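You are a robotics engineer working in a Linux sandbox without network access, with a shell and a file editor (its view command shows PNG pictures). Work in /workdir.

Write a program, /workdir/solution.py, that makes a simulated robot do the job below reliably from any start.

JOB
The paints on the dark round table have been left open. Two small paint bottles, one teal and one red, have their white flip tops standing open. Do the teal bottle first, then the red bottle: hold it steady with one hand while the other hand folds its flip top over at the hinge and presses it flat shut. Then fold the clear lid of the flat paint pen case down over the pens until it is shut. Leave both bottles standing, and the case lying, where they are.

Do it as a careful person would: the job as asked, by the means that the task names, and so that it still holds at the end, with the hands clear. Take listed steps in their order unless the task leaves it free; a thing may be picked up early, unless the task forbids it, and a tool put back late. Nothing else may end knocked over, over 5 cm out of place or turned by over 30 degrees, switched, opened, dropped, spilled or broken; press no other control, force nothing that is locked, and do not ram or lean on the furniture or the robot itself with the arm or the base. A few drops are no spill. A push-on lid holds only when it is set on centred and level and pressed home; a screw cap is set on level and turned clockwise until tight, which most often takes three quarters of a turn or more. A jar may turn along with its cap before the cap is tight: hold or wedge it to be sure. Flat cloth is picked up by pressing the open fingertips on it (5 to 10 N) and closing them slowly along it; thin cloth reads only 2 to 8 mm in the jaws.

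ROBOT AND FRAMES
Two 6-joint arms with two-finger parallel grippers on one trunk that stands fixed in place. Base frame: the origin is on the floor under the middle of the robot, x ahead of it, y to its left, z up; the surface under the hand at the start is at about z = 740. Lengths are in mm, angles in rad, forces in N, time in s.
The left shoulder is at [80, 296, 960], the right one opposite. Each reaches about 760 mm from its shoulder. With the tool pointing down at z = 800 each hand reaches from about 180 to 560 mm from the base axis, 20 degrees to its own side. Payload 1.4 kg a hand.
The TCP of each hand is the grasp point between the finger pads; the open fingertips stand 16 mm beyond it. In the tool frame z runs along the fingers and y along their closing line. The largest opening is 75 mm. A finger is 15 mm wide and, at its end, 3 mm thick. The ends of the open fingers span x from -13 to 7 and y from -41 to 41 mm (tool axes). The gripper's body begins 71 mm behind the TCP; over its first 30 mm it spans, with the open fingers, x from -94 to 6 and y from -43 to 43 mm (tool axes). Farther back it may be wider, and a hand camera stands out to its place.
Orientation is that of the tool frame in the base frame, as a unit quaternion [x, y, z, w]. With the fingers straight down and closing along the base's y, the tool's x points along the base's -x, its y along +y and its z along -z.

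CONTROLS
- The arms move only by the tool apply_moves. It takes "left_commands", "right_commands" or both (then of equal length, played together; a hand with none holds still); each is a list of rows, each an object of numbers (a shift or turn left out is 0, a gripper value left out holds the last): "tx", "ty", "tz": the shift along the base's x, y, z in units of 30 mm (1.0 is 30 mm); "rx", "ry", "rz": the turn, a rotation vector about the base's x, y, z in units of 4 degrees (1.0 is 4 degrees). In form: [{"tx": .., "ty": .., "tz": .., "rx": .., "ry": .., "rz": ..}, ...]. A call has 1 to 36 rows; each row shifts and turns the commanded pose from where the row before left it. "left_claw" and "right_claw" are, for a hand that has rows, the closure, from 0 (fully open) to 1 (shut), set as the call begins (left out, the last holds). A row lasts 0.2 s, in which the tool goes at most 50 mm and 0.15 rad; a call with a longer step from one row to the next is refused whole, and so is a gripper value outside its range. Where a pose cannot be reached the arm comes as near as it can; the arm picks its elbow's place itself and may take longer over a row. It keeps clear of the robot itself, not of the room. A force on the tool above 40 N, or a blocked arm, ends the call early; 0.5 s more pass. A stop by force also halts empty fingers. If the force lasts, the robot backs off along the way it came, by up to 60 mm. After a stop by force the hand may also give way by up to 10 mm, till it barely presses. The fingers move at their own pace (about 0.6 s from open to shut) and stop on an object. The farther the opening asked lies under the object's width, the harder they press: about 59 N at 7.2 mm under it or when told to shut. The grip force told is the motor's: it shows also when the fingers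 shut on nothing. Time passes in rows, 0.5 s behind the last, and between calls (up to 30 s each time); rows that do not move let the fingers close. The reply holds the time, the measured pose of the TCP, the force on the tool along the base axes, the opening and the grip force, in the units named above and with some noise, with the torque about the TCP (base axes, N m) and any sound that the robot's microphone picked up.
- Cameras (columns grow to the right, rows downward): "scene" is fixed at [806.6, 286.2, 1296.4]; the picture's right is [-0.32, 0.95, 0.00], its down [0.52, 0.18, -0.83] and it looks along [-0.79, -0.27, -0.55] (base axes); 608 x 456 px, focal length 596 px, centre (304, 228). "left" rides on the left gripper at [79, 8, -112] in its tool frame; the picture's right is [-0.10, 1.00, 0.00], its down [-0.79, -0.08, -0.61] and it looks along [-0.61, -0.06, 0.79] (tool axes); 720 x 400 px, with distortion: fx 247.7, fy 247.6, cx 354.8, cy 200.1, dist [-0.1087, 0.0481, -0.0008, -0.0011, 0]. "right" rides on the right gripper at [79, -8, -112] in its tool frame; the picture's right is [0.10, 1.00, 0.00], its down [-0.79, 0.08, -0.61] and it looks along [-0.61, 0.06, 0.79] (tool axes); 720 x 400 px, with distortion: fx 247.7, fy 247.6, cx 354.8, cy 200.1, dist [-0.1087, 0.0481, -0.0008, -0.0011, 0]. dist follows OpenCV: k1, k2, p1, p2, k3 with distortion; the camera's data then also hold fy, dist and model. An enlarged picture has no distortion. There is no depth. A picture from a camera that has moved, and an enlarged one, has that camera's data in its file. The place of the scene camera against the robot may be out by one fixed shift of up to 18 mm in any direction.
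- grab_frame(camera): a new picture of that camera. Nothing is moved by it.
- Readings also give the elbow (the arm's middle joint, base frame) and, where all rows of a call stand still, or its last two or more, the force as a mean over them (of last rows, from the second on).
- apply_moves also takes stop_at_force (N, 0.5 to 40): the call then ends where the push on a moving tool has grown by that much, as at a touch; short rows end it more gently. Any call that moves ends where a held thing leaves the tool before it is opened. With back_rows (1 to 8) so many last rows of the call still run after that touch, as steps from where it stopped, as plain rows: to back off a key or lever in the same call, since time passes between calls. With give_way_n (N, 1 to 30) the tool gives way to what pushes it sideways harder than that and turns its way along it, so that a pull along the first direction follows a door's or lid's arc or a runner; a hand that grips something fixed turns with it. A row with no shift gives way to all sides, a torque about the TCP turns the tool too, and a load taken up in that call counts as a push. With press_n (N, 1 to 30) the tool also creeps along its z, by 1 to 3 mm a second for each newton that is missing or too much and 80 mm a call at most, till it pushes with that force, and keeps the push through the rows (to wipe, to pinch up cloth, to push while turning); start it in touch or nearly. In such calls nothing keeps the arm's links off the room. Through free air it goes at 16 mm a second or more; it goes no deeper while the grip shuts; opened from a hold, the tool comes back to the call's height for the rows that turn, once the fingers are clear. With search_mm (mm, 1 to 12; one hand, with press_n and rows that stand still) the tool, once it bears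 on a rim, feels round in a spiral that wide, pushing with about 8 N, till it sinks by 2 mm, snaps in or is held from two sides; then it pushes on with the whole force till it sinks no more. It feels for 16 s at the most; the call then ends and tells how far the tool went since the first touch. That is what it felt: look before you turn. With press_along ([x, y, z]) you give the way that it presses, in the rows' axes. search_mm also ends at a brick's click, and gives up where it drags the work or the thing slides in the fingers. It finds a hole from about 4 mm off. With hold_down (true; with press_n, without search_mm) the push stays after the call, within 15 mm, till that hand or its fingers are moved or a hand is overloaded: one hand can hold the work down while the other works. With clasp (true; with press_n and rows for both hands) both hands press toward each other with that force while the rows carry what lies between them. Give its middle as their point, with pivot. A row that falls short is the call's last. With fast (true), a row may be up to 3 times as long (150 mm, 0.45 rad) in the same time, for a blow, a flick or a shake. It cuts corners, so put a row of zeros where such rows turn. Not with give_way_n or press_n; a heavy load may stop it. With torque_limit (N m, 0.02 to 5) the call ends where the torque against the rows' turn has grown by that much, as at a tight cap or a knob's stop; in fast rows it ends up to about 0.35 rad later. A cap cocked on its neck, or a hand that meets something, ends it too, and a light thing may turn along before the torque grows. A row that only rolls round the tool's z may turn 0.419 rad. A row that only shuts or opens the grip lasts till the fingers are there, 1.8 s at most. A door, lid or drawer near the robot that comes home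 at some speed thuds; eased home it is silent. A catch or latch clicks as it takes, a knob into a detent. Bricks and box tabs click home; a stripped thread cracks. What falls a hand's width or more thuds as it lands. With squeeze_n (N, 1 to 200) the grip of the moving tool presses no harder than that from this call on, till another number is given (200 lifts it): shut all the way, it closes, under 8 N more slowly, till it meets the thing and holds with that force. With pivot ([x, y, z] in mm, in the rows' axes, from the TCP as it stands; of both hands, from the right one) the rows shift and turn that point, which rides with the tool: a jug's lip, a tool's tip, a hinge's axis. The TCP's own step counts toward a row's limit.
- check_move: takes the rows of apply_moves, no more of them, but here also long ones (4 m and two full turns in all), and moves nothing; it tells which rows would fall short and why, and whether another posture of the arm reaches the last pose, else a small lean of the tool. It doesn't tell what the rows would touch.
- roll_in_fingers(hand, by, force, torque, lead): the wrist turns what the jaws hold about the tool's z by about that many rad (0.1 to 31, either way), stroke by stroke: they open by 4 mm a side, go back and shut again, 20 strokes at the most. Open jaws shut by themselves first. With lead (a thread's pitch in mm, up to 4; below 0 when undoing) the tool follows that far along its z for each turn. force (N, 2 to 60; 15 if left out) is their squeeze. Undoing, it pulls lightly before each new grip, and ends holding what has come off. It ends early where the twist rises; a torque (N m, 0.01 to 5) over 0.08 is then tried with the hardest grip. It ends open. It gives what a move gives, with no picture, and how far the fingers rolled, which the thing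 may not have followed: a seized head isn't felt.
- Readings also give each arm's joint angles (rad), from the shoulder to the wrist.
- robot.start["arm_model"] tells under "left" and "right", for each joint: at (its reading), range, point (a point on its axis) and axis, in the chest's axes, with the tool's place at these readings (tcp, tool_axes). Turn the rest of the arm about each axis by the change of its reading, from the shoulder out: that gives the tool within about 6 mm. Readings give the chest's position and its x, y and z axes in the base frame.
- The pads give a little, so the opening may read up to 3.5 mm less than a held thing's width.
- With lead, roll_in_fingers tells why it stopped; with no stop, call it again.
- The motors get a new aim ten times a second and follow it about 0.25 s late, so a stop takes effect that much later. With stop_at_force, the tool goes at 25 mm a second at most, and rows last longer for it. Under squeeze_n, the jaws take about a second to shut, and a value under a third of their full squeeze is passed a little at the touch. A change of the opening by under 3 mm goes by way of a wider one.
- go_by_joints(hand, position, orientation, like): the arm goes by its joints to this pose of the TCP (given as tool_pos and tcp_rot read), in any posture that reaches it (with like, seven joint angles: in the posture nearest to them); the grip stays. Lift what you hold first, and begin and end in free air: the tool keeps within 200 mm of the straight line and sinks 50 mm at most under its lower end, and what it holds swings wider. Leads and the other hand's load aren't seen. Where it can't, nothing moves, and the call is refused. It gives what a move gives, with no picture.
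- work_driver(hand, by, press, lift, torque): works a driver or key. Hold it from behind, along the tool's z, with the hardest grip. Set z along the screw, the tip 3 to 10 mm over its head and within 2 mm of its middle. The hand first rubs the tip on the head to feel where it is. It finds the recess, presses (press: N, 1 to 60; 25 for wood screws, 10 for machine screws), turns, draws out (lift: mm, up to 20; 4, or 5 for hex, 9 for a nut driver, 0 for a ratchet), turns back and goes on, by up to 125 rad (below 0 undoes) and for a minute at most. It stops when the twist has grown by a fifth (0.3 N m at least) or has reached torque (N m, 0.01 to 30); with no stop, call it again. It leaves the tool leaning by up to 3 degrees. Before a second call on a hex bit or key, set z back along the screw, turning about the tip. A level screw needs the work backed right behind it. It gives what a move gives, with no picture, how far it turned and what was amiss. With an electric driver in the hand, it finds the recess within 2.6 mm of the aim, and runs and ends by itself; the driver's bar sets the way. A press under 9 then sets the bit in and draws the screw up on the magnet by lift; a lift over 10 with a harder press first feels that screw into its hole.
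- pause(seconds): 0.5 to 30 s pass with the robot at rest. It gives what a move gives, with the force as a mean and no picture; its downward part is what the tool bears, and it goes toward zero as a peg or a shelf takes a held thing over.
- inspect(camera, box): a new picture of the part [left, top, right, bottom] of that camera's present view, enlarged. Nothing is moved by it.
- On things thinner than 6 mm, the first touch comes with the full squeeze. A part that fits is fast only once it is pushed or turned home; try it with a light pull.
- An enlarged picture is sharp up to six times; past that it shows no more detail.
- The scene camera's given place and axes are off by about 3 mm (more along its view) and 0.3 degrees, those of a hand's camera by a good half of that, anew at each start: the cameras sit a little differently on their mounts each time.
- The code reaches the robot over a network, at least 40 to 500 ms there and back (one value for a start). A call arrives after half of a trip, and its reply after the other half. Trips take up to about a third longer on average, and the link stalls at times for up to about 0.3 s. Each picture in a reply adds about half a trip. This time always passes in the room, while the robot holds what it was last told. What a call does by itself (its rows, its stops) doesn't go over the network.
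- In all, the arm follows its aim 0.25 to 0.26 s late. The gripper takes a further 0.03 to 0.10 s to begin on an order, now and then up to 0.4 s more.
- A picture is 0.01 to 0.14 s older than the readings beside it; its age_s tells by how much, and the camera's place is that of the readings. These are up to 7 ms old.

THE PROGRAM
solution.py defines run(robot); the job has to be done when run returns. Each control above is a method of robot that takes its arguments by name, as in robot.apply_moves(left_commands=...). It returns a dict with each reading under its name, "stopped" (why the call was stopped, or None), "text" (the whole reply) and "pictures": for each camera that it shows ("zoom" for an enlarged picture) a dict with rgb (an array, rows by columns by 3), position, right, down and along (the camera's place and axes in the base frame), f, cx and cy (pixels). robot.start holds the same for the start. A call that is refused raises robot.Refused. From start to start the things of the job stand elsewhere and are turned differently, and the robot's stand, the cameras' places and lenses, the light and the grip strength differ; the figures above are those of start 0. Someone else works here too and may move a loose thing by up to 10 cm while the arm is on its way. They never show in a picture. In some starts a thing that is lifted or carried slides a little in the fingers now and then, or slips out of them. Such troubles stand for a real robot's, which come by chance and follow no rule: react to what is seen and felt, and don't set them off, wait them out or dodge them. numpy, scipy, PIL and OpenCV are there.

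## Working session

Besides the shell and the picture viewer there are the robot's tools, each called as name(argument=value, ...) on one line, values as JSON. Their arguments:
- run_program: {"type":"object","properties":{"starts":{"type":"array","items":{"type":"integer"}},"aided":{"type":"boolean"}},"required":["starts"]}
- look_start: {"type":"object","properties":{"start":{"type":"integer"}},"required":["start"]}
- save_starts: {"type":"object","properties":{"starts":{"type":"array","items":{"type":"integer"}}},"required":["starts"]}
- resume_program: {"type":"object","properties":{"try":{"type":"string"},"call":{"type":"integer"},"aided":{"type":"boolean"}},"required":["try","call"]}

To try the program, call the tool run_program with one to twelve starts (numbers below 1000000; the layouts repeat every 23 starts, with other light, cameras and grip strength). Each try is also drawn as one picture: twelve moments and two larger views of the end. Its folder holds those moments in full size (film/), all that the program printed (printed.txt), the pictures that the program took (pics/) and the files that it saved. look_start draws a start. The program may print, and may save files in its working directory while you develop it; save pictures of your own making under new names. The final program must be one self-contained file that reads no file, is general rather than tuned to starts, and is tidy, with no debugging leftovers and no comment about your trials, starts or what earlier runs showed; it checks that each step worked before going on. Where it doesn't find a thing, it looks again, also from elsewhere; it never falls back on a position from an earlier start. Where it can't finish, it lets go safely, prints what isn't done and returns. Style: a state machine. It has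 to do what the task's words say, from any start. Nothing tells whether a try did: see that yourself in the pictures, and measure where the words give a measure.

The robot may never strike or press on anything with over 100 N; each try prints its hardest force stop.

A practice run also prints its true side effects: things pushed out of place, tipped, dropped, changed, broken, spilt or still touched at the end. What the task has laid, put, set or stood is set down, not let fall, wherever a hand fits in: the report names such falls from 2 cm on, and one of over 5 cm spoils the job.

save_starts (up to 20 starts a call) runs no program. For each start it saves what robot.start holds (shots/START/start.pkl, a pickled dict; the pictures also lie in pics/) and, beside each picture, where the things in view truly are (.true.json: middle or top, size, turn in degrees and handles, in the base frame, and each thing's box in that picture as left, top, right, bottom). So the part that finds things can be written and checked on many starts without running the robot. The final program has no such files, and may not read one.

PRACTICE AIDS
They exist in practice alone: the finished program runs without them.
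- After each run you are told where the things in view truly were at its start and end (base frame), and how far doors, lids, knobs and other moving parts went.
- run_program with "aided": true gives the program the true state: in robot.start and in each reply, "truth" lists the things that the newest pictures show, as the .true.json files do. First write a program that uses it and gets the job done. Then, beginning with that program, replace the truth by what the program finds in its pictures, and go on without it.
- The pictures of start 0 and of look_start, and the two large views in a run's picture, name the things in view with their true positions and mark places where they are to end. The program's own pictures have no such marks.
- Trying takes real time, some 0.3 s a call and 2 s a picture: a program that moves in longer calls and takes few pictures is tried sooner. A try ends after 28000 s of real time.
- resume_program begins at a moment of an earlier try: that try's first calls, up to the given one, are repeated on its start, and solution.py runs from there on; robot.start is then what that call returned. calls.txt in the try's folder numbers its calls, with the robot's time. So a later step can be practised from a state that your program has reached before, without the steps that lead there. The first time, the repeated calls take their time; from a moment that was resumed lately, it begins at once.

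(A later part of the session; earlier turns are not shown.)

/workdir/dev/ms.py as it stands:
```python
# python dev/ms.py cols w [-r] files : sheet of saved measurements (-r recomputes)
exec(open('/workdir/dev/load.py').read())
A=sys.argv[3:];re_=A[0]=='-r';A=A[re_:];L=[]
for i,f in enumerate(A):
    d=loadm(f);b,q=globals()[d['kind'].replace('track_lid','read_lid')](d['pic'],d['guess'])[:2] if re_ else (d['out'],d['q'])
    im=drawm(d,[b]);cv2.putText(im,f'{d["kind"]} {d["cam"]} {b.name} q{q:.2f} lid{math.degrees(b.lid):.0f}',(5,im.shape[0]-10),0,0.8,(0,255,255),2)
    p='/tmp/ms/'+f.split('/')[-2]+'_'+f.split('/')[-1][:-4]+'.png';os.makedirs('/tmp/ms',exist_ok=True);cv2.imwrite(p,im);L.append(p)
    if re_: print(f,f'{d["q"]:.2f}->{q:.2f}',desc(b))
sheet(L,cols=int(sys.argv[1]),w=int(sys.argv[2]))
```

run_program(starts=[69,70,75,83,88,89,86,85])

```text
start 69: the program ran to its end; ended at 186 s after 93 calls; force stops 0; side effects: none; picture: runs/012_start69/film.png
truly, at the start (base frame, mm): paint bottle middle [430.0, 150.0, 788.0], turned 180.0 degrees; paint bottle flip top middle [430.0, 130.0, 850.0], turned to 110.0 degrees (shut 0.0, open 150.0); paint bottle middle [321.0, 9.0, 789.0], turned -124.0 degrees; paint bottle flip top middle [338.0, -2.0, 850.0], turned to 110.0 degrees (shut 0.0, open 150.0); paint pen case lid middle [314.0, 46.0, 793.0], turned to 119.9 degrees (shut 0.0, open 170.0); paint pen middle [300.0, 139.0, 749.0], turned -172.0 degrees; paint pen middle [302.0, 127.0, 749.0], turned -172.0 degrees; paint pen middle [304.0, 116.0, 749.0], turned -172.0 degrees; paint pen middle [306.0, 104.0, 749.0], turned -172.0 degrees; paint pen case middle [305.0, 110.0, 747.0], turned -172.0 degrees; paint pen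 middle [307.0, 92.0, 749.0], turned -172.0 degrees; paint pen middle [309.0, 80.0, 749.0], turned -172.0 degrees; alphabet pad middle [337.0, 361.0, 747.0], turned -127.0 degrees; lettering booklet middle [297.0, 411.0, 752.0], turned -109.0 degrees; wiggle eye bag middle [551.0, 144.0, 763.0], turned -169.0 degrees; stencil pad middle [281.0, 452.0, 742.0], turned -167.0 degrees
truly, at the end (base frame, mm): paint bottle middle [433.0, 151.0, 788.0], turned 179.0 degrees; paint bottle flip top middle [433.0, 151.0, 840.0], turned to -0.0 degrees (shut 0.0, open 150.0); paint bottle middle [321.0, 9.0, 788.0], turned -123.0 degrees; paint bottle flip top middle [321.0, 10.0, 840.0], turned to -0.0 degrees (shut 0.0, open 150.0); paint pen case lid middle [304.0, 111.0, 756.0], turned to -0.0 degrees (shut 0.0, open 170.0); lettering booklet middle [297.0, 411.0, 752.0], turned -109.0 degrees; alphabet pad middle [337.0, 361.0, 747.0], turned -127.0 degrees; stencil pad middle [281.0, 452.0, 742.0], turned -167.0 degrees; paint pen middle [300.0, 140.0, 749.0], turned -171.0 degrees; paint pen middle [302.0, 128.0, 749.0], turned -171.0 degrees; paint pen middle [303.0, 116.0, 749.0], turned -171.0 degrees; paint pen case middle [304.0, 110.0, 747.0], turned -171.0 degrees; paint pen middle [305.0, 104.0, 749.0], turned -171.0 degrees; paint pen middle [307.0, 93.0, 749.0], turned -171.0 degrees; paint pen middle [309.0, 81.0, 749.0], turned -171.0 degrees; black tape weaving middle [473.0, 448.0, 742.0], turned -85.0 degrees
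truly, parts that move: paint bottle flip top turns from 0 (shut) to 150 (open) degrees: 110 at the start, 110 to 110 on the way, 110 at the end; paint bottle flip top turns from 0 (shut) to 150 (open) degrees: 110 at the start, 110 to 110 on the way, 110 at the end; paint pen case lid turns from 0 (shut) to 170 (open) degrees: 119.9 at the start, -0 to 119.9 on the way, -0 at the end; paint bottle flip top turns from 0 (shut) to 150 (open) degrees: -0 at the start, -0 to -0 on the way, -0 at the end; paint bottle flip top turns from 0 (shut) to 150 (open) degrees: 110 at the start, -0 to 110 on the way, -0 at the end; paint bottle flip top turns from 0 (shut) to 150 (open) degrees: -0 at the start, -0 to -0 on the way, -0 at the end; paint bottle flip top turns from 0 (shut) to 150 (open) degrees: -0 at the start, -0 to -0 on the way, -0 at the end; paint bottle flip top turns from 0 (shut) to 150 (open) degrees: -0 at the start, -0 to -0 on the way, -0 at the end
Both flip tops and the pen case are shut.

start 70: the program ran to its end; ended at 248 s after 131 calls; force stops 0; side effects: none; picture: runs/012_start70/film.png
truly, at the start (base frame, mm): paint bottle middle [488.0, -57.0, 788.0], turned -91.0 degrees; paint bottle flip top middle [508.0, -58.0, 850.0], turned to 110.0 degrees (shut 0.0, open 150.0); paint bottle middle [326.0, -161.0, 788.0], turned -151.0 degrees; paint bottle flip top middle [336.0, -179.0, 850.0], turned to 110.0 degrees (shut 0.0, open 150.0); paint pen case lid middle [314.0, -54.0, 793.0], turned to 120.0 degrees (shut 0.0, open 170.0); paint pen middle [300.0, 39.0, 749.0], turned -172.0 degrees; paint pen middle [302.0, 27.0, 749.0], turned -172.0 degrees; paint pen middle [304.0, 16.0, 749.0], turned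 -172.0 degrees; paint pen middle [306.0, 4.0, 749.0], turned -172.0 degrees; paint pen middle [307.0, -8.0, 749.0], turned -172.0 degrees; paint pen case middle [305.0, 10.0, 747.0], turned -172.0 degrees; paint pen middle [309.0, -20.0, 749.0], turned -172.0 degrees; paint palette middle [505.0, -179.0, 746.0], turned 180.0 degrees; alphabet pad middle [337.0, 261.0, 747.0], turned -127.0 degrees; lettering booklet middle [297.0, 311.0, 752.0], turned -109.0 degrees; wiggle eye bag middle [551.0, 44.0, 763.0], turned -169.0 degrees
truly, at the end (base frame, mm): paint bottle middle [490.0, -59.0, 788.0], turned -95.0 degrees; paint bottle flip top middle [489.0, -59.0, 840.0], turned to 0.1 degrees (shut 0.0, open 150.0); paint bottle middle [323.0, -161.0, 788.0], turned -150.0 degrees; paint bottle flip top middle [323.0, -160.0, 840.0], turned to -0.0 degrees (shut 0.0, open 150.0); paint pen case lid middle [305.0, 10.0, 756.0], turned to -0.0 degrees (shut 0.0, open 170.0); lettering booklet middle [297.0, 311.0, 752.0], turned -109.0 degrees; alphabet pad middle [337.0, 261.0, 747.0], turned -127.0 degrees; black tape weaving middle [473.0, 348.0, 742.0], turned -85.0 degrees; wooden tag middle [465.0, 526.0, 746.0], turned -159.0 degrees; paint pen middle [300.0, 40.0, 749.0], turned -171.0 degrees; wooden tag middle [465.0, 526.0, 742.0], turned -139.0 degrees; paint palette middle [505.0, -179.0, 746.0], turned 180.0 degrees; paint pen middle [302.0, 28.0, 749.0], turned -171.0 degrees; paint pen middle [309.0, -20.0, 749.0], turned -171.0 degrees; paint pen middle [304.0, 16.0, 749.0], turned -171.0 degrees; paint pen middle [307.0, -8.0, 749.0], turned -171.0 degrees
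truly, parts that move: paint bottle flip top turns from 0 (shut) to 150 (open) degrees: 110 at the start, 110 to 110 on the way, 110 at the end; paint bottle flip top turns from 0 (shut) to 150 (open) degrees: 110 at the start, 110 to 110 on the way, 110 at the end; paint pen case lid turns from 0 (shut) to 170 (open) degrees: 120 at the start, -0 to 120 on the way, -0 at the end; paint bottle flip top turns from 0 (shut) to 150 (open) degrees: 110 at the start, 110 to 110 on the way, 110 at the end; paint bottle flip top turns from 0 (shut) to 150 (open) degrees: -0 at the start, -0 to -0 on the way, -0 at the end; paint bottle flip top turns from 0 (shut) to 150 (open) degrees: 110 at the start, 0.1 to 110 on the way, 0.1 at the end; paint bottle flip top turns from 0 (shut) to 150 (open) degrees: 5.6 at the start, 5.6 to 5.6 on the way, 5.6 at the end; paint bottle flip top turns from 0 (shut) to 150 (open) degrees: 110 at the start, -0 to 110 on the way, -0 at the end
t32.9 TROUBLE a hand did not get where it was sent
Both flip tops and the pen case are shut.

start 75: the program ran to its end; ended at 174 s after 89 calls; force stops 0; side effects: none; picture: runs/012_start75/film.png
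truly, at the start (base frame, mm): paint bottle middle [430.0, 100.0, 788.0], turned 180.0 degrees; paint bottle flip top middle [430.0, 80.0, 850.0], turned to 110.0 degrees (shut 0.0, open 150.0); paint bottle middle [387.0, -56.0, 788.0], turned -126.0 degrees; paint bottle flip top middle [403.0, -68.0, 850.0], turned to 110.0 degrees (shut 0.0, open 150.0); paint pen case lid middle [314.0, -4.0, 793.0], turned to 120.0 degrees (shut 0.0, open 170.0); paint pen middle [309.0, 30.0, 749.0], turned -172.0 degrees; paint pen middle [300.0, 89.0, 749.0], turned -172.0 degrees; paint pen middle [302.0, 77.0, 749.0], turned -172.0 degrees; paint pen middle [307.0, 42.0, 749.0], turned -172.0 degrees; paint pen middle [304.0, 66.0, 749.0], turned -172.0 degrees; paint pen middle [306.0, 54.0, 749.0], turned -172.0 degrees; paint pen case middle [305.0, 60.0, 747.0], turned -172.0 degrees; paint palette middle [505.0, -129.0, 746.0], turned 180.0 degrees; alphabet pad middle [337.0, 311.0, 747.0], turned -127.0 degrees; lettering booklet middle [297.0, 361.0, 752.0], turned -109.0 degrees; stencil pad middle [281.0, 402.0, 742.0], turned -167.0 degrees
truly, at the end (base frame, mm): paint bottle middle [429.0, 100.0, 788.0], turned 180.0 degrees; paint bottle flip top middle [429.0, 100.0, 840.0], turned to -0.0 degrees (shut 0.0, open 150.0); paint bottle middle [388.0, -56.0, 788.0], turned -126.0 degrees; paint bottle flip top middle [387.0, -56.0, 840.0], turned to -0.0 degrees (shut 0.0, open 150.0); paint pen case lid middle [305.0, 60.0, 756.0], turned to -0.0 degrees (shut 0.0, open 170.0); lettering booklet middle [297.0, 361.0, 752.0], turned -109.0 degrees; alphabet pad middle [337.0, 311.0, 747.0], turned -127.0 degrees; stencil pad middle [281.0, 402.0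, 742.0], turned -167.0 degrees; black tape weaving middle [473.0, 398.0, 742.0], turned -85.0 degrees; paint pen middle [300.0, 89.0, 749.0], turned -172.0 degrees; paint pen middle [302.0, 78.0, 749.0], turned -172.0 degrees; paint pen middle [304.0, 66.0, 749.0], turned -172.0 degrees; paint pen case middle [305.0, 60.0, 747.0], turned -172.0 degrees; paint pen middle [306.0, 54.0, 749.0], turned -172.0 degrees; paint pen middle [307.0, 42.0, 749.0], turned -172.0 degrees; paint pen middle [309.0, 30.0, 749.0], turned -172.0 degrees
truly, parts that move: paint bottle flip top turns from 0 (shut) to 150 (open) degrees: 110 at the start, 110 to 110 on the way, 110 at the end; paint bottle flip top turns from 0 (shut) to 150 (open) degrees: 110 at the start, 110 to 110 on the way, 110 at the end; paint pen case lid turns from 0 (shut) to 170 (open) degrees: 120 at the start, -0 to 120 on the way, -0 at the end; paint bottle flip top turns from 0 (shut) to 150 (open) degrees: -0 at the start, -0 to -0 on the way, -0 at the end; paint bottle flip top turns from 0 (shut) to 150 (open) degrees: 110 at the start, -0 to 110 on the way, -0 at the end; paint bottle flip top turns from 0 (shut) to 150 (open) degrees: 110 at the start, 0 to 110 on the way, -0 at the end
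Both flip tops and the pen case are shut.

start 83: the program ran to its end; ended at 190 s after 91 calls; force stops 0; side effects: none; picture: runs/012_start83/film.png
truly, at the start (base frame, mm): paint bottle middle [430.0, 100.0, 788.0], turned 180.0 degrees; paint bottle flip top middle [430.0, 80.0, 850.0], turned to 110.0 degrees (shut 0.0, open 150.0); paint bottle middle [345.0, -86.0, 788.0], turned -142.0 degrees; paint bottle flip top middle [357.0, -102.0, 850.0], turned to 110.0 degrees (shut 0.0, open 150.0); paint pen case lid middle [314.0, -4.0, 793.0], turned to 120.0 degrees (shut 0.0, open 170.0); paint pen middle [300.0, 89.0, 749.0], turned -172.0 degrees; paint pen middle [302.0, 77.0, 749.0], turned -172.0 degrees; paint pen middle [309.0, 30.0, 749.0], turned -172.0 degrees; paint pen middle [304.0, 66.0, 749.0], turned -172.0 degrees; paint pen middle [306.0, 54.0, 749.0], turned -172.0 degrees; paint pen middle [307.0, 42.0, 749.0], turned -172.0 degrees; paint pen case middle [305.0, 60.0, 747.0], turned -172.0 degrees; paint palette middle [505.0, -129.0, 746.0], turned 180.0 degrees; alphabet pad middle [337.0, 311.0, 747.0], turned -127.0 degrees; lettering booklet middle [297.0, 361.0, 752.0], turned -109.0 degrees; wiggle eye bag middle [551.0, 94.0, 763.0], turned -169.0 degrees
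truly, at the end (base frame, mm): paint bottle middle [433.0, 100.0, 788.0], turned 180.0 degrees; paint bottle flip top middle [433.0, 101.0, 840.0], turned to -0.0 degrees (shut 0.0, open 150.0); paint bottle middle [345.0, -86.0, 788.0], turned -142.0 degrees; paint bottle flip top middle [344.0, -86.0, 840.0], turned to -0.0 degrees (shut 0.0, open 150.0); paint pen case lid middle [305.0, 60.0, 756.0], turned to -0.0 degrees (shut 0.0, open 170.0); lettering booklet middle [297.0, 361.0, 752.0], turned -109.0 degrees; alphabet pad middle [337.0, 311.0, 747.0], turned -127.0 degrees; stencil pad middle [281.0, 402.0, 742.0], turned -167.0 degrees; black tape weaving middle [473.0, 398.0, 742.0], turned -85.0 degrees; paint pen middle [300.0, 90.0, 749.0], turned -172.0 degrees; paint pen middle [302.0, 78.0, 749.0], turned -172.0 degrees; paint pen middle [304.0, 66.0, 749.0], turned -172.0 degrees; paint pen case middle [305.0, 60.0, 747.0], turned -172.0 degrees; paint pen middle [306.0, 54.0, 749.0], turned -172.0 degrees; paint pen middle [307.0, 42.0, 749.0], turned -172.0 degrees; paint pen middle [309.0, 30.0, 749.0], turned -172.0 degrees
truly, parts that move: paint bottle flip top turns from 0 (shut) to 150 (open) degrees: 110 at the start, 110 to 110 on the way, 110 at the end; paint bottle flip top turns from 0 (shut) to 150 (open) degrees: 110 at the start, -0 to 110 on the way, -0 at the end; paint pen case lid turns from 0 (shut) to 170 (open) degrees: 120 at the start, -0 to 120 on the way, -0 at the end; paint bottle flip top turns from 0 (shut) to 150 (open) degrees: -0 at the start, -0 to -0 on the way, -0 at the end; paint bottle flip top turns from 0 (shut) to 150 (open) degrees: 110 at the start, 84.7 to 110 on the way, 84.7 at the end; paint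 bottle flip top turns from 0 (shut) to 150 (open) degrees: 50.6 at the start, -0 to 50.6 on the way, -0 at the end; paint bottle flip top turns from 0 (shut) to 150 (open) degrees: -0 at the start, -0 to -0 on the way, -0 at the end; paint bottle flip top turns from 0 (shut) to 150 (open) degrees: 110 at the start, 110 to 110 on the way, 110 at the end
Both flip tops and the pen case are shut.

start 88: the program ran to its end; ended at 177 s after 92 calls; force stops 0; side effects: none; picture: runs/012_start88/film.png
truly, at the start (base frame, mm): paint bottle middle [430.0, 50.0, 788.0], turned 180.0 degrees; paint bottle flip top middle [430.0, 30.0, 850.0], turned to 110.0 degrees (shut 0.0, open 150.0); paint bottle middle [381.0, -151.0, 788.0], turned 154.0 degrees; paint bottle flip top middle [372.0, -169.0, 850.0], turned to 110.0 degrees (shut 0.0, open 150.0); paint pen case lid middle [314.0, -54.0, 793.0], turned to 120.0 degrees (shut 0.0, open 170.0); paint pen middle [300.0, 39.0, 749.0], turned -172.0 degrees; paint pen middle [302.0, 27.0, 749.0], turned -172.0 degrees; paint pen middle [304.0, 16.0, 749.0], turned -172.0 degrees; paint pen middle [306.0, 4.0, 749.0], turned -172.0 degrees; paint pen case middle [305.0, 10.0, 747.0], turned -172.0 degrees; paint pen middle [307.0, -8.0, 749.0], turned -172.0 degrees; paint pen middle [309.0, -20.0, 749.0], turned -172.0 degrees; alphabet pad middle [337.0, 261.0, 747.0], turned -127.0 degrees; lettering booklet middle [297.0, 311.0, 752.0], turned -109.0 degrees; stencil pad middle [281.0, 352.0, 742.0], turned -167.0 degrees; wiggle eye bag middle [551.0, 44.0, 763.0], turned -169.0 degrees
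truly, at the end (base frame, mm): paint bottle middle [425.0, 50.0, 788.0], turned -179.0 degrees; paint bottle flip top middle [425.0, 51.0, 840.0], turned to -0.0 degrees (shut 0.0, open 150.0); paint bottle middle [379.0, -150.0, 788.0], turned 155.0 degrees; paint bottle flip top middle [379.0, -149.0, 840.0], turned to -0.0 degrees (shut 0.0, open 150.0); paint pen case lid middle [304.0, 10.0, 756.0], turned to -0.0 degrees (shut 0.0, open 170.0); lettering booklet middle [297.0, 311.0, 752.0], turned -109.0 degrees; stencil pad middle [281.0, 352.0, 742.0], turned -167.0 degrees; alphabet pad middle [337.0, 261.0, 747.0], turned -127.0 degrees; black tape weaving middle [473.0, 348.0, 742.0], turned -85.0 degrees; wooden tag middle [465.0, 526.0, 746.0], turned -159.0 degrees; paint pen middle [300.0, 40.0, 749.0], turned -171.0 degrees; wooden tag middle [465.0, 526.0, 742.0], turned -139.0 degrees; paint palette middle [505.0, -179.0, 746.0], turned 180.0 degrees; paint pen middle [302.0, 28.0, 749.0], turned -171.0 degrees; paint pen middle [309.0, -20.0, 749.0], turned -171.0 degrees; paint pen middle [303.0, 16.0, 749.0], turned -171.0 degrees
truly, parts that move: paint bottle flip top turns from 0 (shut) to 150 (open) degrees: 110 at the start, 110 to 110 on the way, 110 at the end; paint bottle flip top turns from 0 (shut) to 150 (open) degrees: 110 at the start, 110 to 110 on the way, 110 at the end; paint pen case lid turns from 0 (shut) to 170 (open) degrees: 120 at the start, -0 to 120 on the way, -0 at the end; paint bottle flip top turns from 0 (shut) to 150 (open) degrees: -0 at the start, -0 to -0 on the way, -0 at the end; paint bottle flip top turns from 0 (shut) to 150 (open) degrees: 110 at the start, 110 to 110 on the way, 110 at the end;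 paint bottle flip top turns from 0 (shut) to 150 (open) degrees: 110 at the start, -0 to 110 on the way, -0 at the end; paint bottle flip top turns from 0 (shut) to 150 (open) degrees: 110 at the start, -0 to 110 on the way, -0 at the end; paint bottle flip top turns from 0 (shut) to 150 (open) degrees: 110 at the start, -0 to 110 on the way, -0 at the end
Both flip tops and the pen case are shut.

start 89: the program ran to its end; ended at 224 s after 116 calls; force stops 0; side effects: none; picture: runs/012_start89/film.png
truly, at the start (base frame, mm): paint bottle middle [404.0, 197.0, 788.0], turned 11.0 degrees; paint bottle flip top middle [400.0, 217.0, 850.0], turned to 110.0 degrees (shut 0.0, open 150.0); paint bottle middle [362.0, -70.0, 788.0], turned 73.0 degrees; paint bottle flip top middle [343.0, -64.0, 850.0], turned to 110.0 degrees (shut 0.0, open 150.0); paint pen case lid middle [314.0, 46.0, 793.0], turned to 120.0 degrees (shut 0.0, open 170.0); paint pen middle [309.0, 80.0, 749.0], turned -172.0 degrees; paint pen middle [307.0, 92.0, 749.0], turned -172.0 degrees; paint pen middle [306.0, 104.0, 749.0], turned -172.0 degrees; paint pen middle [304.0, 116.0, 749.0], turned -172.0 degrees; paint pen case middle [305.0, 110.0, 747.0], turned -172.0 degrees; paint pen middle [302.0, 127.0, 749.0], turned -172.0 degrees; paint pen middle [300.0, 139.0, 749.0], turned -172.0 degrees; alphabet pad middle [337.0, 361.0, 747.0], turned -127.0 degrees; lettering booklet middle [297.0, 411.0, 752.0], turned -109.0 degrees; paint palette middle [505.0, -79.0, 746.0], turned 180.0 degrees; stencil pad middle [281.0, 452.0, 742.0], turned -167.0 degrees
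truly, at the end (base frame, mm): paint bottle middle [404.0, 196.0, 788.0], turned 10.0 degrees; paint bottle flip top middle [405.0, 196.0, 840.0], turned to -0.0 degrees (shut 0.0, open 150.0); paint bottle middle [360.0, -70.0, 788.0], turned 72.0 degrees; paint bottle flip top middle [360.0, -70.0, 840.0], turned to -0.0 degrees (shut 0.0, open 150.0); paint pen case lid middle [305.0, 110.0, 756.0], turned to -0.0 degrees (shut 0.0, open 170.0); lettering booklet middle [297.0, 411.0, 752.0], turned -109.0 degrees; alphabet pad middle [337.0, 361.0, 747.0], turned -127.0 degrees; stencil pad middle [281.0, 452.0, 742.0], turned -167.0 degrees; paint pen middle [300.0, 140.0, 749.0], turned -172.0 degrees; paint pen middle [302.0, 128.0, 749.0], turned -172.0 degrees; paint pen middle [304.0, 116.0, 749.0], turned -172.0 degrees; paint pen case middle [305.0, 110.0, 747.0], turned -172.0 degrees; paint pen middle [306.0, 104.0, 749.0], turned -172.0 degrees; paint pen middle [307.0, 92.0, 749.0], turned -172.0 degrees; black tape weaving middle [473.0, 448.0, 742.0], turned -85.0 degrees; paint pen middle [309.0, 80.0, 749.0], turned -172.0 degrees
truly, parts that move: paint bottle flip top turns from 0 (shut) to 150 (open) degrees: 110 at the start, 110 to 110 on the way, 110 at the end; paint bottle flip top turns from 0 (shut) to 150 (open) degrees: 110 at the start, 110 to 110 on the way, 110 at the end; paint pen case lid turns from 0 (shut) to 170 (open) degrees: 120 at the start, -0 to 120 on the way, -0 at the end; paint bottle flip top turns from 0 (shut) to 150 (open) degrees: 110 at the start, 110 to 110 on the way, 110 at the end; paint bottle flip top turns from 0 (shut) to 150 (open) degrees: 110 at the start, 110 to 110 on the way, 110 at the end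; paint bottle flip top turns from 0 (shut) to 150 (open) degrees: -0 at the start, -0 to -0 on the way, -0 at the end; paint bottle flip top turns from 0 (shut) to 150 (open) degrees: 110 at the start, 110 to 110 on the way, 110 at the end; paint bottle flip top turns from 0 (shut) to 150 (open) degrees: 110 at the start, -0 to 110 on the way, -0 at the end
t42.0 TROUBLE the teal bottle's flip top is no longer where it was seen
Both flip tops and the pen case are shut.

start 86: the program ran to its end; ended at 192 s after 87 calls; force stops 0; side effects: none; picture: runs/012_start86/film.png
truly, at the start (base frame, mm): paint bottle middle [430.0, 100.0, 788.0], turned 180.0 degrees; paint bottle flip top middle [430.0, 80.0, 850.0], turned to 110.0 degrees (shut 0.0, open 150.0); paint bottle middle [312.0, -89.0, 788.0], turned 62.0 degrees; paint bottle flip top middle [294.0, -80.0, 850.0], turned to 110.0 degrees (shut 0.0, open 150.0); paint pen case lid middle [314.0, -4.0, 793.0], turned to 120.0 degrees (shut 0.0, open 170.0); paint pen middle [309.0, 30.0, 749.0], turned -172.0 degrees; paint pen middle [300.0, 89.0, 749.0], turned -172.0 degrees; paint pen middle [307.0, 42.0, 749.0], turned -172.0 degrees; paint pen middle [302.0, 77.0, 749.0], turned -172.0 degrees; paint pen middle [304.0, 66.0, 749.0], turned -172.0 degrees; paint pen middle [306.0, 54.0, 749.0], turned -172.0 degrees; paint pen case middle [305.0, 60.0, 747.0], turned -172.0 degrees; alphabet pad middle [337.0, 311.0, 747.0], turned -127.0 degrees; lettering booklet middle [297.0, 361.0, 752.0], turned -109.0 degrees; paint palette middle [505.0, -129.0, 746.0], turned 180.0 degrees; stencil pad middle [281.0, 402.0, 742.0], turned -167.0 degrees
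truly, at the end (base frame, mm): paint bottle middle [429.0, 100.0, 788.0], turned 180.0 degrees; paint bottle flip top middle [429.0, 100.0, 840.0], turned to -0.0 degrees (shut 0.0, open 150.0); paint bottle middle [310.0, -89.0, 788.0], turned 61.0 degrees; paint bottle flip top middle [311.0, -89.0, 840.0], turned to -0.0 degrees (shut 0.0, open 150.0); paint pen case lid middle [305.0, 60.0, 756.0], turned to -0.0 degrees (shut 0.0, open 170.0); lettering booklet middle [297.0, 361.0, 752.0], turned -109.0 degrees; alphabet pad middle [337.0, 311.0, 747.0], turned -127.0 degrees; stencil pad middle [281.0, 402.0, 742.0], turned -167.0 degrees; black tape weaving middle [473.0, 398.0, 742.0], turned -85.0 degrees; paint pen middle [300.0, 90.0, 749.0], turned -171.0 degrees; paint pen middle [302.0, 78.0, 749.0], turned -171.0 degrees; paint pen middle [304.0, 66.0, 749.0], turned -171.0 degrees; paint pen case middle [305.0, 60.0, 747.0], turned -171.0 degrees; paint pen middle [306.0, 54.0, 749.0], turned -171.0 degrees; paint pen middle [307.0, 42.0, 749.0], turned -171.0 degrees; paint pen middle [309.0, 30.0, 749.0], turned -171.0 degrees
truly, parts that move: paint bottle flip top turns from 0 (shut) to 150 (open) degrees: 110 at the start, 110 to 110 on the way, 110 at the end; paint bottle flip top turns from 0 (shut) to 150 (open) degrees: 110 at the start, 110 to 110 on the way, 110 at the end; paint pen case lid turns from 0 (shut) to 170 (open) degrees: 120 at the start, -0 to 120 on the way, -0 at the end; paint bottle flip top turns from 0 (shut) to 150 (open) degrees: -0 at the start, -0 to -0 on the way, -0 at the end; paint bottle flip top turns from 0 (shut) to 150 (open) degrees: 110 at the start, -0 to 110 on the way, -0 at the end; paint bottle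 flip top turns from 0 (shut) to 150 (open) degrees: 110 at the start, -0 to 110 on the way, -0 at the end; paint bottle flip top turns from 0 (shut) to 150 (open) degrees: 110 at the start, -0 to 110 on the way, -0 at the end
Both flip tops and the pen case are shut.

start 85: the program ran to its end; ended at 171 s after 93 calls; force stops 0; side effects: none; picture: runs/012_start85/film.png
truly, at the start (base frame, mm): paint bottle middle [430.0, 50.0, 788.0], turned 180.0 degrees; paint bottle flip top middle [430.0, 30.0, 850.0], turned to 110.0 degrees (shut 0.0, open 150.0); paint bottle middle [356.0, -84.0, 788.0], turned -78.0 degrees; paint bottle flip top middle [376.0, -80.0, 850.0], turned to 110.0 degrees (shut 0.0, open 150.0); paint pen case lid middle [314.0, -54.0, 793.0], turned to 120.0 degrees (shut 0.0, open 170.0); paint pen middle [300.0, 39.0, 749.0], turned -172.0 degrees; paint pen middle [302.0, 27.0, 749.0], turned -172.0 degrees; paint pen middle [304.0, 16.0, 749.0], turned -172.0 degrees; paint pen middle [309.0, -20.0, 749.0], turned -172.0 degrees; paint pen middle [306.0, 4.0, 749.0], turned -172.0 degrees; paint pen case middle [305.0, 10.0, 747.0], turned -172.0 degrees; paint pen middle [307.0, -8.0, 749.0], turned -172.0 degrees; alphabet pad middle [337.0, 261.0, 747.0], turned -127.0 degrees; paint palette middle [505.0, -179.0, 746.0], turned 180.0 degrees; lettering booklet middle [297.0, 311.0, 752.0], turned -109.0 degrees; stencil pad middle [281.0, 352.0, 742.0], turned -167.0 degrees
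truly, at the end (base frame, mm): paint bottle middle [431.0, 49.0, 788.0], turned -180.0 degrees; paint bottle flip top middle [431.0, 50.0, 840.0], turned to -0.0 degrees (shut 0.0, open 150.0); paint bottle middle [353.0, -84.0, 788.0], turned -78.0 degrees; paint bottle flip top middle [352.0, -84.0, 840.0], turned to -0.0 degrees (shut 0.0, open 150.0); paint pen case lid middle [305.0, 10.0, 756.0], turned to -0.0 degrees (shut 0.0, open 170.0); lettering booklet middle [297.0, 311.0, 752.0], turned -109.0 degrees; stencil pad middle [281.0, 352.0, 742.0], turned -167.0 degrees; alphabet pad middle [337.0, 261.0, 747.0], turned -127.0 degrees; black tape weaving middle [473.0, 348.0, 742.0], turned -85.0 degrees; paint pen middle [300.0, 40.0, 749.0], turned -172.0 degrees; wooden tag middle [465.0, 526.0, 746.0], turned -159.0 degrees; wooden tag middle [465.0, 526.0, 742.0], turned -139.0 degrees; paint palette middle [505.0, -179.0, 746.0], turned 180.0 degrees; paint pen middle [302.0, 28.0, 749.0], turned -172.0 degrees; paint pen middle [309.0, -20.0, 749.0], turned -172.0 degrees; paint pen middle [304.0, 16.0, 749.0], turned -172.0 degrees
truly, parts that move: paint bottle flip top turns from 0 (shut) to 150 (open) degrees: 110 at the start, 110 to 110 on the way, 110 at the end; paint bottle flip top turns from 0 (shut) to 150 (open) degrees: 110 at the start, 110 to 110 on the way, 110 at the end; paint pen case lid turns from 0 (shut) to 170 (open) degrees: 120 at the start, -0 to 120 on the way, -0 at the end; paint bottle flip top turns from 0 (shut) to 150 (open) degrees: -0 at the start, -0 to -0 on the way, -0 at the end; paint bottle flip top turns from 0 (shut) to 150 (open) degrees: 110 at the start, -0 to 110 on the way, -0 at the end; paint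 bottle flip top turns from 0 (shut) to 150 (open) degrees: 110 at the start, -0 to 110 on the way, -0 at the end; paint bottle flip top turns from 0 (shut) to 150 (open) degrees: 110 at the start, 110 to 110 on the way, 110 at the end; paint bottle flip top turns from 0 (shut) to 150 (open) degrees: 110 at the start, -0 to 110 on the way, -0 at the end
Both flip tops and the pen case are shut.
```

```bash
cd /workdir && grep -n -B32 -A12 "TROUBLE" runs/012_start70/dbg.txt | cut -c1-230; echo ======; grep -n -B22 -A8 "TROUBLE" runs/012_start89/dbg.txt | cut -c1-230
```

```text
1-SURVEY ['teal'] real 0s cpu 0s 
2-      r t3.2 at [ 270.6 -149.3  990.6] lag [0.6 0.4 0.1] F[3.3, 0.9, 1.8] gap 0.3 
3-      l t5.9 at [269.5 147.2 990. ] lag [-0.6 -2.5 -0.3] F[0.7, -2.5, 1.3] gap 0.0 
4-    m001 measure left ok q0.86 e81 teal c[472.1 -64.4 832.3] lean[1.5 0.3] yaw 175.8 lid 110.4 moved 10.4
5-    m002 measure left ok q0.72 e54 red c[ 305.5 -159.3  837.9] lean[1.9 0.7] yaw 115.7 lid 108.9 moved 5.6
6-    m003 measure left ok q0.92 e126 case c[291.6   9.6 753. ] lean[1.  2.1] yaw 95.7 lid 121.3 moved 4.7
7-      cal left [ 0.   0.1 -0.  -0.9  1.4 -0.3] [[477.7, -65.5, 837.0], [310.9, -160.3, 837.0], [299.3, 9.7, 754.0]]
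8-    m004 measure right ok q0.63 e36 teal c[491.5 -70.2 835.3] lean[-0.5  1.3] yaw 177.7 lid 110.1 moved 5.3
9-    m005 measure right ok q0.75 e70 red c[ 328.  -168.8  837.6] lean[0.1 1.5] yaw 116.9 lid 109.8 moved 5.2
10-    m006 measure right ok q0.95 e80 case c[313.4   1.3 748.9] lean[-0.1  1.3] yaw 96.8 lid 120.1 moved 7.2
11-      cal right [-0.  -0.  -0.  -0.6 -1.2  0.2] [[488.5, -65.7, 837.4], [325.0, -164.3, 837.9], [310.0, 7.8, 753.4]]
12-  world teal c[488.5 -65.7 837.4] lean[-0. -0.] yaw 177.7 lid 110.1
13-  world red c[ 325.  -164.3  837.9] lean[0. 0.] yaw 116.9 lid 109.8
14-  world case c[310.    7.8 753.4] lean[ 0. -0.] yaw 96.8 lid 120.1
15-REACH ['teal'] real 49s cpu 5s 
16-      r t18.4 at [ 252.7 -329.8  999.8] lag [ 3.   0.1 -0.2] F[1.9, 1.2, 1.6] gap 0.3 
17-      l t24.5 at [501.3   4.5 915.2] lag [-2.4 -0.4  2.6] F[-6.6, 0.1, 0.3] gap 63.8 
18-    m007 track left ok q0.84 e53 teal c[486.5 -57.7 840.1] lean[-2.5  1.1] yaw 177.6 lid 109.5 moved 8.6
19-      cal left [ 0.   0.3 -0.  -0.7  1.9  2.4] [[487.9, -55.9, 837.4]]
20-    m008 track left ok q0.90 e68 case c[304.8  10.5 752.2] lean[-0.6  0.3] yaw 98.4 lid 120.2 moved 6.0
21-      cal left [ 0.   0.2 -0.  -0.5  2.   2.8] [[304.5, 10.2, 754.1]]
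22-  hold left UP f-102 tilt50 h63 cost 35
23-GRIP ['teal'] real 77s cpu 7s 
24-      l t27.0 at [497.   -3.3 870.6] err [-0.7 -1.2 -2. ] F[6.0, -0.6, -1.1] gap 63.8 
25-    m009 track left ok q0.85 e59 teal c[486.3 -58.  838.1] lean[-0.  0.] yaw 179.4 lid 109.6 moved 2.7
26-      cal left [ 0.   0.3 -0.  -0.5  2.   2.9] [[486.2, -58.0, 837.7]]
27-      l t29.0 at [492.5 -21.9 832.6] err [-0.4 -0.8 -0. ] F[-0.7, 1.9, 1.5] gap 63.8 
28-    m010 track left ok q0.65 e43 teal c[486.1 -58.4 836.4] lean[ 0. -0.] yaw -178.8 lid 105.8 moved 1.3
29-      cal left [ 0.   0.2 -0.  -0.5  2.   2.9] [[486.2, -58.4, 836.6]]
30-      l t31.7 at [496.5 -57.2 819.6] err [ 9.8 -1.8 17. ] F[7.1, -0.7, 3.8] gap 63.6 
31-      l t32.9 at [495.3 -58.5 815.4] err [ 8.6 -3.  12.8] F[-6.0, 3.0, 6.6] gap 63.7 
32:RECOVER ['teal'] real 95s cpu 8s TROUBLE a hand did not get where it was sent
33-      l t34.6 at [495.3 -58.6 815.3] lag [-0.  -0.1 -0.1] F[-1.6, 1.4, 6.1] gap 63.7 
34-      l t36.2 at [478.2 -20.6 807.3] err [-23.    3.5 -36.3] F[5.1, -2.2, -3.2] gap 63.8 
35-      l t38.7 at [477.1 -21.4 926.8] err [-1.1 -0.8  6.6] F[10.3, -1.2, -1.0] gap 63.8 
36-      l t46.4 at [ 255.4  330.4 1006.1] lag [ 4.9 -0.1  4.2] F[2.3, -0.6, 0.9] gap 0.1 
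37-SURVEY ['teal'] real 127s cpu 8s 
38-      l t49.5 at [331.3 292.2 965.8] lag [0.9 2.  5.4] F[-0.1, 0.3, 1.9] gap 0.1 
39-      r t52.6 at [ 330.2 -292.1  962.7] lag [ 0.2 -2.   3.2] F[-0.6, -0.9, 2.1] gap 0.3 
40-    m011 track left NO q0.22 e52 teal c[489.  -59.  833.3] lean[ 0.2 -0.1] yaw 150.4 lid 110.0 moved 4.4
41-    m012 track left ok q0.96 e71 red c[ 326.  -157.2  834.9] lean[ 0.2 -0.5] yaw 118.6 lid 111.2 moved 7.8
42-      cal left [ 0.   0.3 -0.  -0.6  1.9  2.9] [[325.9, -157.4, 836.0]]
43-    m013 track left ok q0.95 e123 case c[305.1   8.3 753.6] lean[ 0.3 -0.2] yaw 98.4 lid 119.8 moved 2.0
44-      cal left [ 0.   0.4 -0.  -0.7  1.8  2.9] [[305.0, 8.2, 753.9]]
======
18-    m007 track right ok q0.83 e51 teal c[395.5 203.9 846.6] lean[0.4 0.1] yaw -76.6 lid 110.5 moved 15.8
19-      cal right [ 0.   0.9 -0.  -1.  -3.2  0.3] [[391.1, 205.6, 840.7]]
20-    m008 track right ok q0.90 e90 case c[295.3 113.8 759.7] lean[0.4 0.4] yaw 100.8 lid 119.4 moved 9.6
21-      cal right [ 0.   1.4 -0.1 -1.5 -3.1  0.8] [[293.1, 115.1, 757.0]]
22-  hold right UP f0 tilt37 h60 cost 24
23-GRIP ['teal'] real 84s cpu 9s 
24-      r t29.3 at [348.2 203.7 866.1] err [ 0.7 -1.4 -0.8] F[-2.8, -9.3, -0.2] gap 63.8 
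25-    m009 track right ok q0.83 e45 teal c[391.7 204.  838.6] lean[ 0.4 -0.1] yaw -77.3 lid 110.3 moved 2.8
26-      cal right [ 0.   1.6 -0.1 -1.7 -3.1  0.8] [[391.0, 204.4, 838.0]]
27-      r t30.8 at [362.2 204.7 838.2] err [1.3 0.2 1.3] F[-0.3, -0.7, 1.4] gap 63.8 
28-    m010 track right ok q0.81 e43 teal c[390.5 203.8 837.5] lean[ 0.5 -0. ] yaw -77.2 lid 110.3 moved 1.0
29-      cal right [-0.   1.7 -0.1 -1.8 -3.   0.8] [[390.2, 204.0, 837.4]]
30-      r t33.1 at [388.6 205.4 796.4] err [ 1.4  1.3 -4. ] F[0.8, 5.9, -2.0] gap 63.8 
31-      r t33.9 at [386.2 205.1 802.4] err [-1.   1.1  2. ] F[1.8, 1.4, 0.2] gap 63.8 
32-    m011 track right ok q0.91 e57 teal c[388.  205.2 837.2] lean[ 0.1 -0.5] yaw -76.9 lid 110.4 moved 2.5
33-      cal right [-0.   1.7 -0.1 -1.9 -3.   0.6] [[387.9, 205.5, 837.2]]
34-      r t37.0 at [387.  205.3 802.7] lag [ 0.6 -0.7 -0.7] F[1.6, 6.6, -0.2] gap 32.2 
35-AIM ['teal'] real 107s cpu 9s 
36-      l t42.0 at [423.2 256.1 896.9] lag [0.8 3.1 1.2] F[-8.9, -1.7, -0.3] gap 0.3 
37-    m012 track left ok q0.61 e38 teal c[400.7 199.6 837.6] lean[1.4 1. ] yaw -98.1 lid 112.9 moved 14.1
38-      cal left [-0.  -0.1  0.1  2.9 -1.1 -0.9] [[400.3, 199.8, 836.7]]
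39-  push left UP f-160 tilt33 cost 27
40:RECOVER ['teal'] real 126s cpu 10s TROUBLE the teal bottle's flip top is no longer where it was seen
41-      l t47.2 at [ 251.1  329.3 1001.1] lag [ 0.9 -1.   0.8] F[1.6, 0.0, 2.1] gap 0.3 
42-      r t49.0 at [386.4 205.5 802.5] lag [ 0.1 -0.6 -1. ] F[0.3, 0.6, -0.6] gap 64.5 
43-      r t50.5 at [357.8 203.8 832.1] err [-1.7 -1.7 -6.4] F[4.4, 14.5, -1.1] gap 64.5 
44-      r t52.6 at [324.9 193.1 886.8] err [-2.6 -4.6 -3.4] F[2.4, 13.4, -0.3] gap 64.5 
45-      r t61.8 at [ 253.3 -330.5 1001.4] lag [ 3.4 -0.5  0.9] F[1.1, 0.6, 1.4] gap 0.0 
46-SURVEY ['teal'] real 182s cpu 10s 
47-      r t64.9 at [ 330.6 -291.4  962.5] lag [ 0.5 -1.5  3.1] F[-1.0, -0.6, 0.6] gap 0.0 
48-      l t67.9 at [331.2 292.5 962.9] lag [0.8 2.3 3.3] F[0.2, 0.3, 1.6] gap 0.3 
```

```bash
cd /workdir && sed -n 44,110p runs/012_start70/dbg.txt | cut -c1-200; python dev/ms.py 3 480 runs/012_start70/m00{7,9}.pkl runs/012_start70/m01{0,1}.pkl runs/012_start89/m01{1,2}.pkl; cp o.png o2.png; ls runs/012_start70/film
```

```text
      cal left [ 0.   0.4 -0.  -0.7  1.8  2.9] [[305.0, 8.2, 753.9]]
    m014 measure left NO q0.22 e52 teal c[489.1 -59.5 834.3] lean[0.3 0. ] yaw 144.8 lid 110.0 moved 4.5
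    m015 measure left NO q0.16 e-36 teal c[472.9  13.  836.1] lean[-0.7  0.8] yaw -96.2 lid 110.0 moved 24.7
    m016 measure scene ok q0.81 e64 teal c[495.8 -58.6 838.4] lean[-0.  -0.5] yaw 178.2 lid 110.1 moved 2.0
  world teal c[495.8 -58.6 838.4] lean[-0. -0.] yaw 178.2 lid 110.1
  world red c[ 325.9 -157.4  836. ] lean[ 0. -0.] yaw 118.5 lid 111.2
  world case c[305.    8.2 753.9] lean[ 0. -0.] yaw 98.4 lid 119.8
REACH ['teal'] real 178s cpu 12s 
      r t63.5 at [ 249.8 -330.4  996.5] lag [ 0.1  0.1 -3.6] F[-0.6, 0.5, -2.0] gap 0.3 
      l t68.3 at [464.7  22.4 924.9] lag [3.4 3.5 6. ] F[-1.3, 0.5, 0.4] gap 63.7 
    m017 track left ok q0.94 e78 teal c[492.6 -60.5 839.5] lean[-0.5  0.2] yaw 179.1 lid 109.9 moved 3.8
      cal left [ 0.   0.4 -0.1 -0.5  1.8  2.9] [[492.7, -60.5, 839.0]]
  hold left DN f114 tilt64 h66 cost 20
GRIP ['teal'] real 204s cpu 14s 
      l t70.7 at [465.2  -5.1 877.9] err [-0.7 -2.4  4.3] F[-0.2, 1.6, 1.6] gap 63.7 
      l t71.5 at [465.9  -1.4 872.1] err [-0.   1.4 -1.6] F[-4.5, 2.3, 0.1] gap 63.7 
    m018 track left ok q0.88 e85 teal c[494.1 -57.7 839. ] lean[-0.3  0.3] yaw 179.7 lid 109.6 moved 3.0
      cal left [ 0.   0.4 -0.2 -0.4  1.8  2.9] [[494.3, -57.8, 838.6]]
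      l t73.7 at [476.4 -17.8 826.4] err [0.8 0.7 0.1] F[-2.7, 2.4, 2.0] gap 63.7 
    m019 track left ok q0.82 e68 teal c[492.6 -61.7 838.5] lean[0. 0.] yaw 178.9 lid 109.6 moved 4.2
      cal left [ 0.   0.4 -0.2 -0.3  1.8  2.8] [[492.8, -61.8, 838.2]]
      l t75.7 at [494.3 -60.  810.6] err [ 2.8 -1.   4.4] F[-4.0, 2.5, 1.7] gap 63.7 
      l t76.8 at [491.3 -58.8 805.2] err [-0.3  0.2 -1. ] F[-1.1, 1.0, 2.1] gap 63.7 
    m020 track left ok q0.70 e41 teal c[491.3 -61.4 839. ] lean[-0.2  0. ] yaw 178.9 lid 111.4 moved 1.8
      cal left [ 0.   0.5 -0.3 -0.3  1.8  2.8] [[491.4, -61.4, 838.7]]
      l t80.6 at [492.8 -58.5 805.8] lag [1.4 0.5 1. ] F[-0.9, 0.9, -0.7] gap 33.5 
AIM ['teal'] real 238s cpu 15s 
      r t86.1 at [ 496.5 -101.7  910.2] lag [-0.5 -2.5  2.5] F[-5.5, -0.8, -2.0] gap 0.3 
    m021 track right ok q0.93 e67 teal c[486.1 -54.2 837.4] lean[ 2.  -0.3] yaw 174.3 lid 109.2 moved 9.1
      cal right [-0.   0.  -0.  -0.8 -1.4 -1.8] [[488.1, -52.9, 837.2]]
  push right DN f-117 tilt46 cost 45
FOLD ['teal'] real 255s cpu 16s 
      r t88.1 at [527.9 -67.4 894.3] err [-1.9 -0.5 -0.8] F[-5.5, -1.6, -0.3] gap 0.3 
      r t90.0 at [529.8 -66.4 866. ] err [-0.   0.5 -2.2] F[0.1, 0.2, 2.0] gap 0.3 
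      r t91.7 at [512.2 -67.1 863.5] err [ 3.7 -1.7 -4.7] F[11.6, 1.3, -1.6] gap 0.3 
      r t92.9 at [496.9 -63.9 869.6] err [0.4 0.6 1.4] F[10.9, 0.9, -0.3] gap 0.3 
      r t94.2 at [484.  -63.6 862.5] err [-1.5  0.1  1.8] F[7.7, 2.5, -1.7] gap 0.3 
      r t95.5 at [484.8 -62.  861.5] lag [ 0.6 -1.5  1.8] F[-5.6, -1.7, 0.7] gap 0.3 
      r t96.7 at [485.9 -62.  861.4] lag [ 1.3 -0.6  7.7] F[-0.1, 0.6, 1.9] gap 0.3 
      r t98.0 at [489.1 -60.9 860.7] lag [ 4.6  1.4 13. ] F[-0.9, 0.1, 3.0] gap 0.3 
      r t99.3 at [491.5 -58.5 859.8] lag [ 8.6  5.2 18.1] F[2.3, 0.2, 3.2] gap 0.3 
      r t100.6 at [493.6 -56.1 859.1] lag [12.2  9.2 23.5] F[3.2, 1.5, 5.5] gap 0.3 
      r t101.8 at [494.6 -54.5 858.2] lag [14.7 12.2 28.6] F[3.9, 1.5, 5.8] gap 0.3 
      r t103.9 at [491.2 -55.5 878.9] lag [-2.8 -0.8 -8.6] F[-1.6, 0.4, -1.5] gap 0.3 
      r t105.8 at [490.9 -89.6 901.5] lag [-0.7  1.7 -5.5] F[5.4, 1.2, -0.6] gap 0.3 
CHECK ['teal'] real 306s cpu 16s 
    m022 read_lid right ok q0.89 e58 teal c[488.4 -58.3 840. ] lean[ 0.8 -0.5] yaw 167.8 lid 3.1 moved 6.1
      cal right [ 0.   0.2 -0.  -1.  -1.4 -2.2] [[488.6, -58.0, 839.0]]
FOLD ['teal'] real 309s cpu 17s 
      r t109.2 at [526.7 -76.5 896.8] err [-1.5  1.  -0.1] F[-13.4, -1.9, -1.3] gap 0.3 
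      r t111.1 at [528.6 -77.2 871.2] err [0.4 0.2 1.2] F[4.2, 1.6, 1.7] gap 0.3 
      r t113.0 at [505.6 -71.8 867.9] err [-1.5  1.2 -2.1] F[5.9, 0.4, 0.2] gap 0.3 
      r t114.3 at [495.5 -69.2 872. ] err [0.  1.4 1.9] F[6.7, 0.8, -0.6] gap 0.3 
      r t115.5 at [484.7 -68.  861.4] err [-0.   0.3 -1.1] F[7.1, 0.3, -0.1] gap 0.3 
      r t116.8 at [486.4 -66.9 860.3] lag [2.  0.3 1.3] F[5.9, 0.4, 0.2] gap 0.3 
      r t118.1 at [489.  -65.9 859.3] lag [5.4 2.  6.4] F[4.5, 0.2, 3.6] gap 0.3 
      r t119.3 at [491.2 -63.5 858.8] lag [ 9.1  5.6 11.9] F[5.7, 1.3, 2.6] gap 0.3 
      r t120.6 at [493.4 -61.5 858.2] lag [12.9  9.2 17.2] F[5.2, 1.0, 3.7] gap 0.3 
      r t121.9 at [494.  -60.8 857.5] lag [14.9 11.4 22.7] F[5.2, 1.5, 4.7] gap 0.3 
      r t123.1 at [495.  -60.2 857.3] lag [17.4 13.6 28.5] F[3.8, 1.2, 5.7] gap 0.3 
      r t125.2 at [491.2 -60.3 880.2] lag [-3.3  0.  -7. ] F[2.0, 1.0, -1.3] gap 0.3 
      r t127.1 at [488.3 -95.3 903.2] lag [ 1.   1.4 -2.4] F[4.0, -0.1, -0.9] gap 0.3 
CHECK ['teal'] real 358s cpu 17s 
    m023 read_lid right ok q0.88 e55 teal c[488.7 -58.7 839. ] lean[ 0.5 -0.4] yaw 163.0 lid 2.4 moved 0.7
      cal right [ 0.   0.3 -0.1 -1.1 -1.3 -2.3] [[488.8, -58.5, 838.4]]
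RELEASE ['teal'] real 361s cpu 18s 
      r t133.4 at [ 251.2 -328.1 1004.3] lag [2.  1.6 2.9] F[2.6, 0.0, 1.7] gap 0.3 
00_0s.png
01_18s.png
02_32s.png
03_53s.png
04_71s.png
05_92s.png
06_104s.png
07_125s.png
08_154s.png
09_191s.png
10_216s.png
11_248s.png
```

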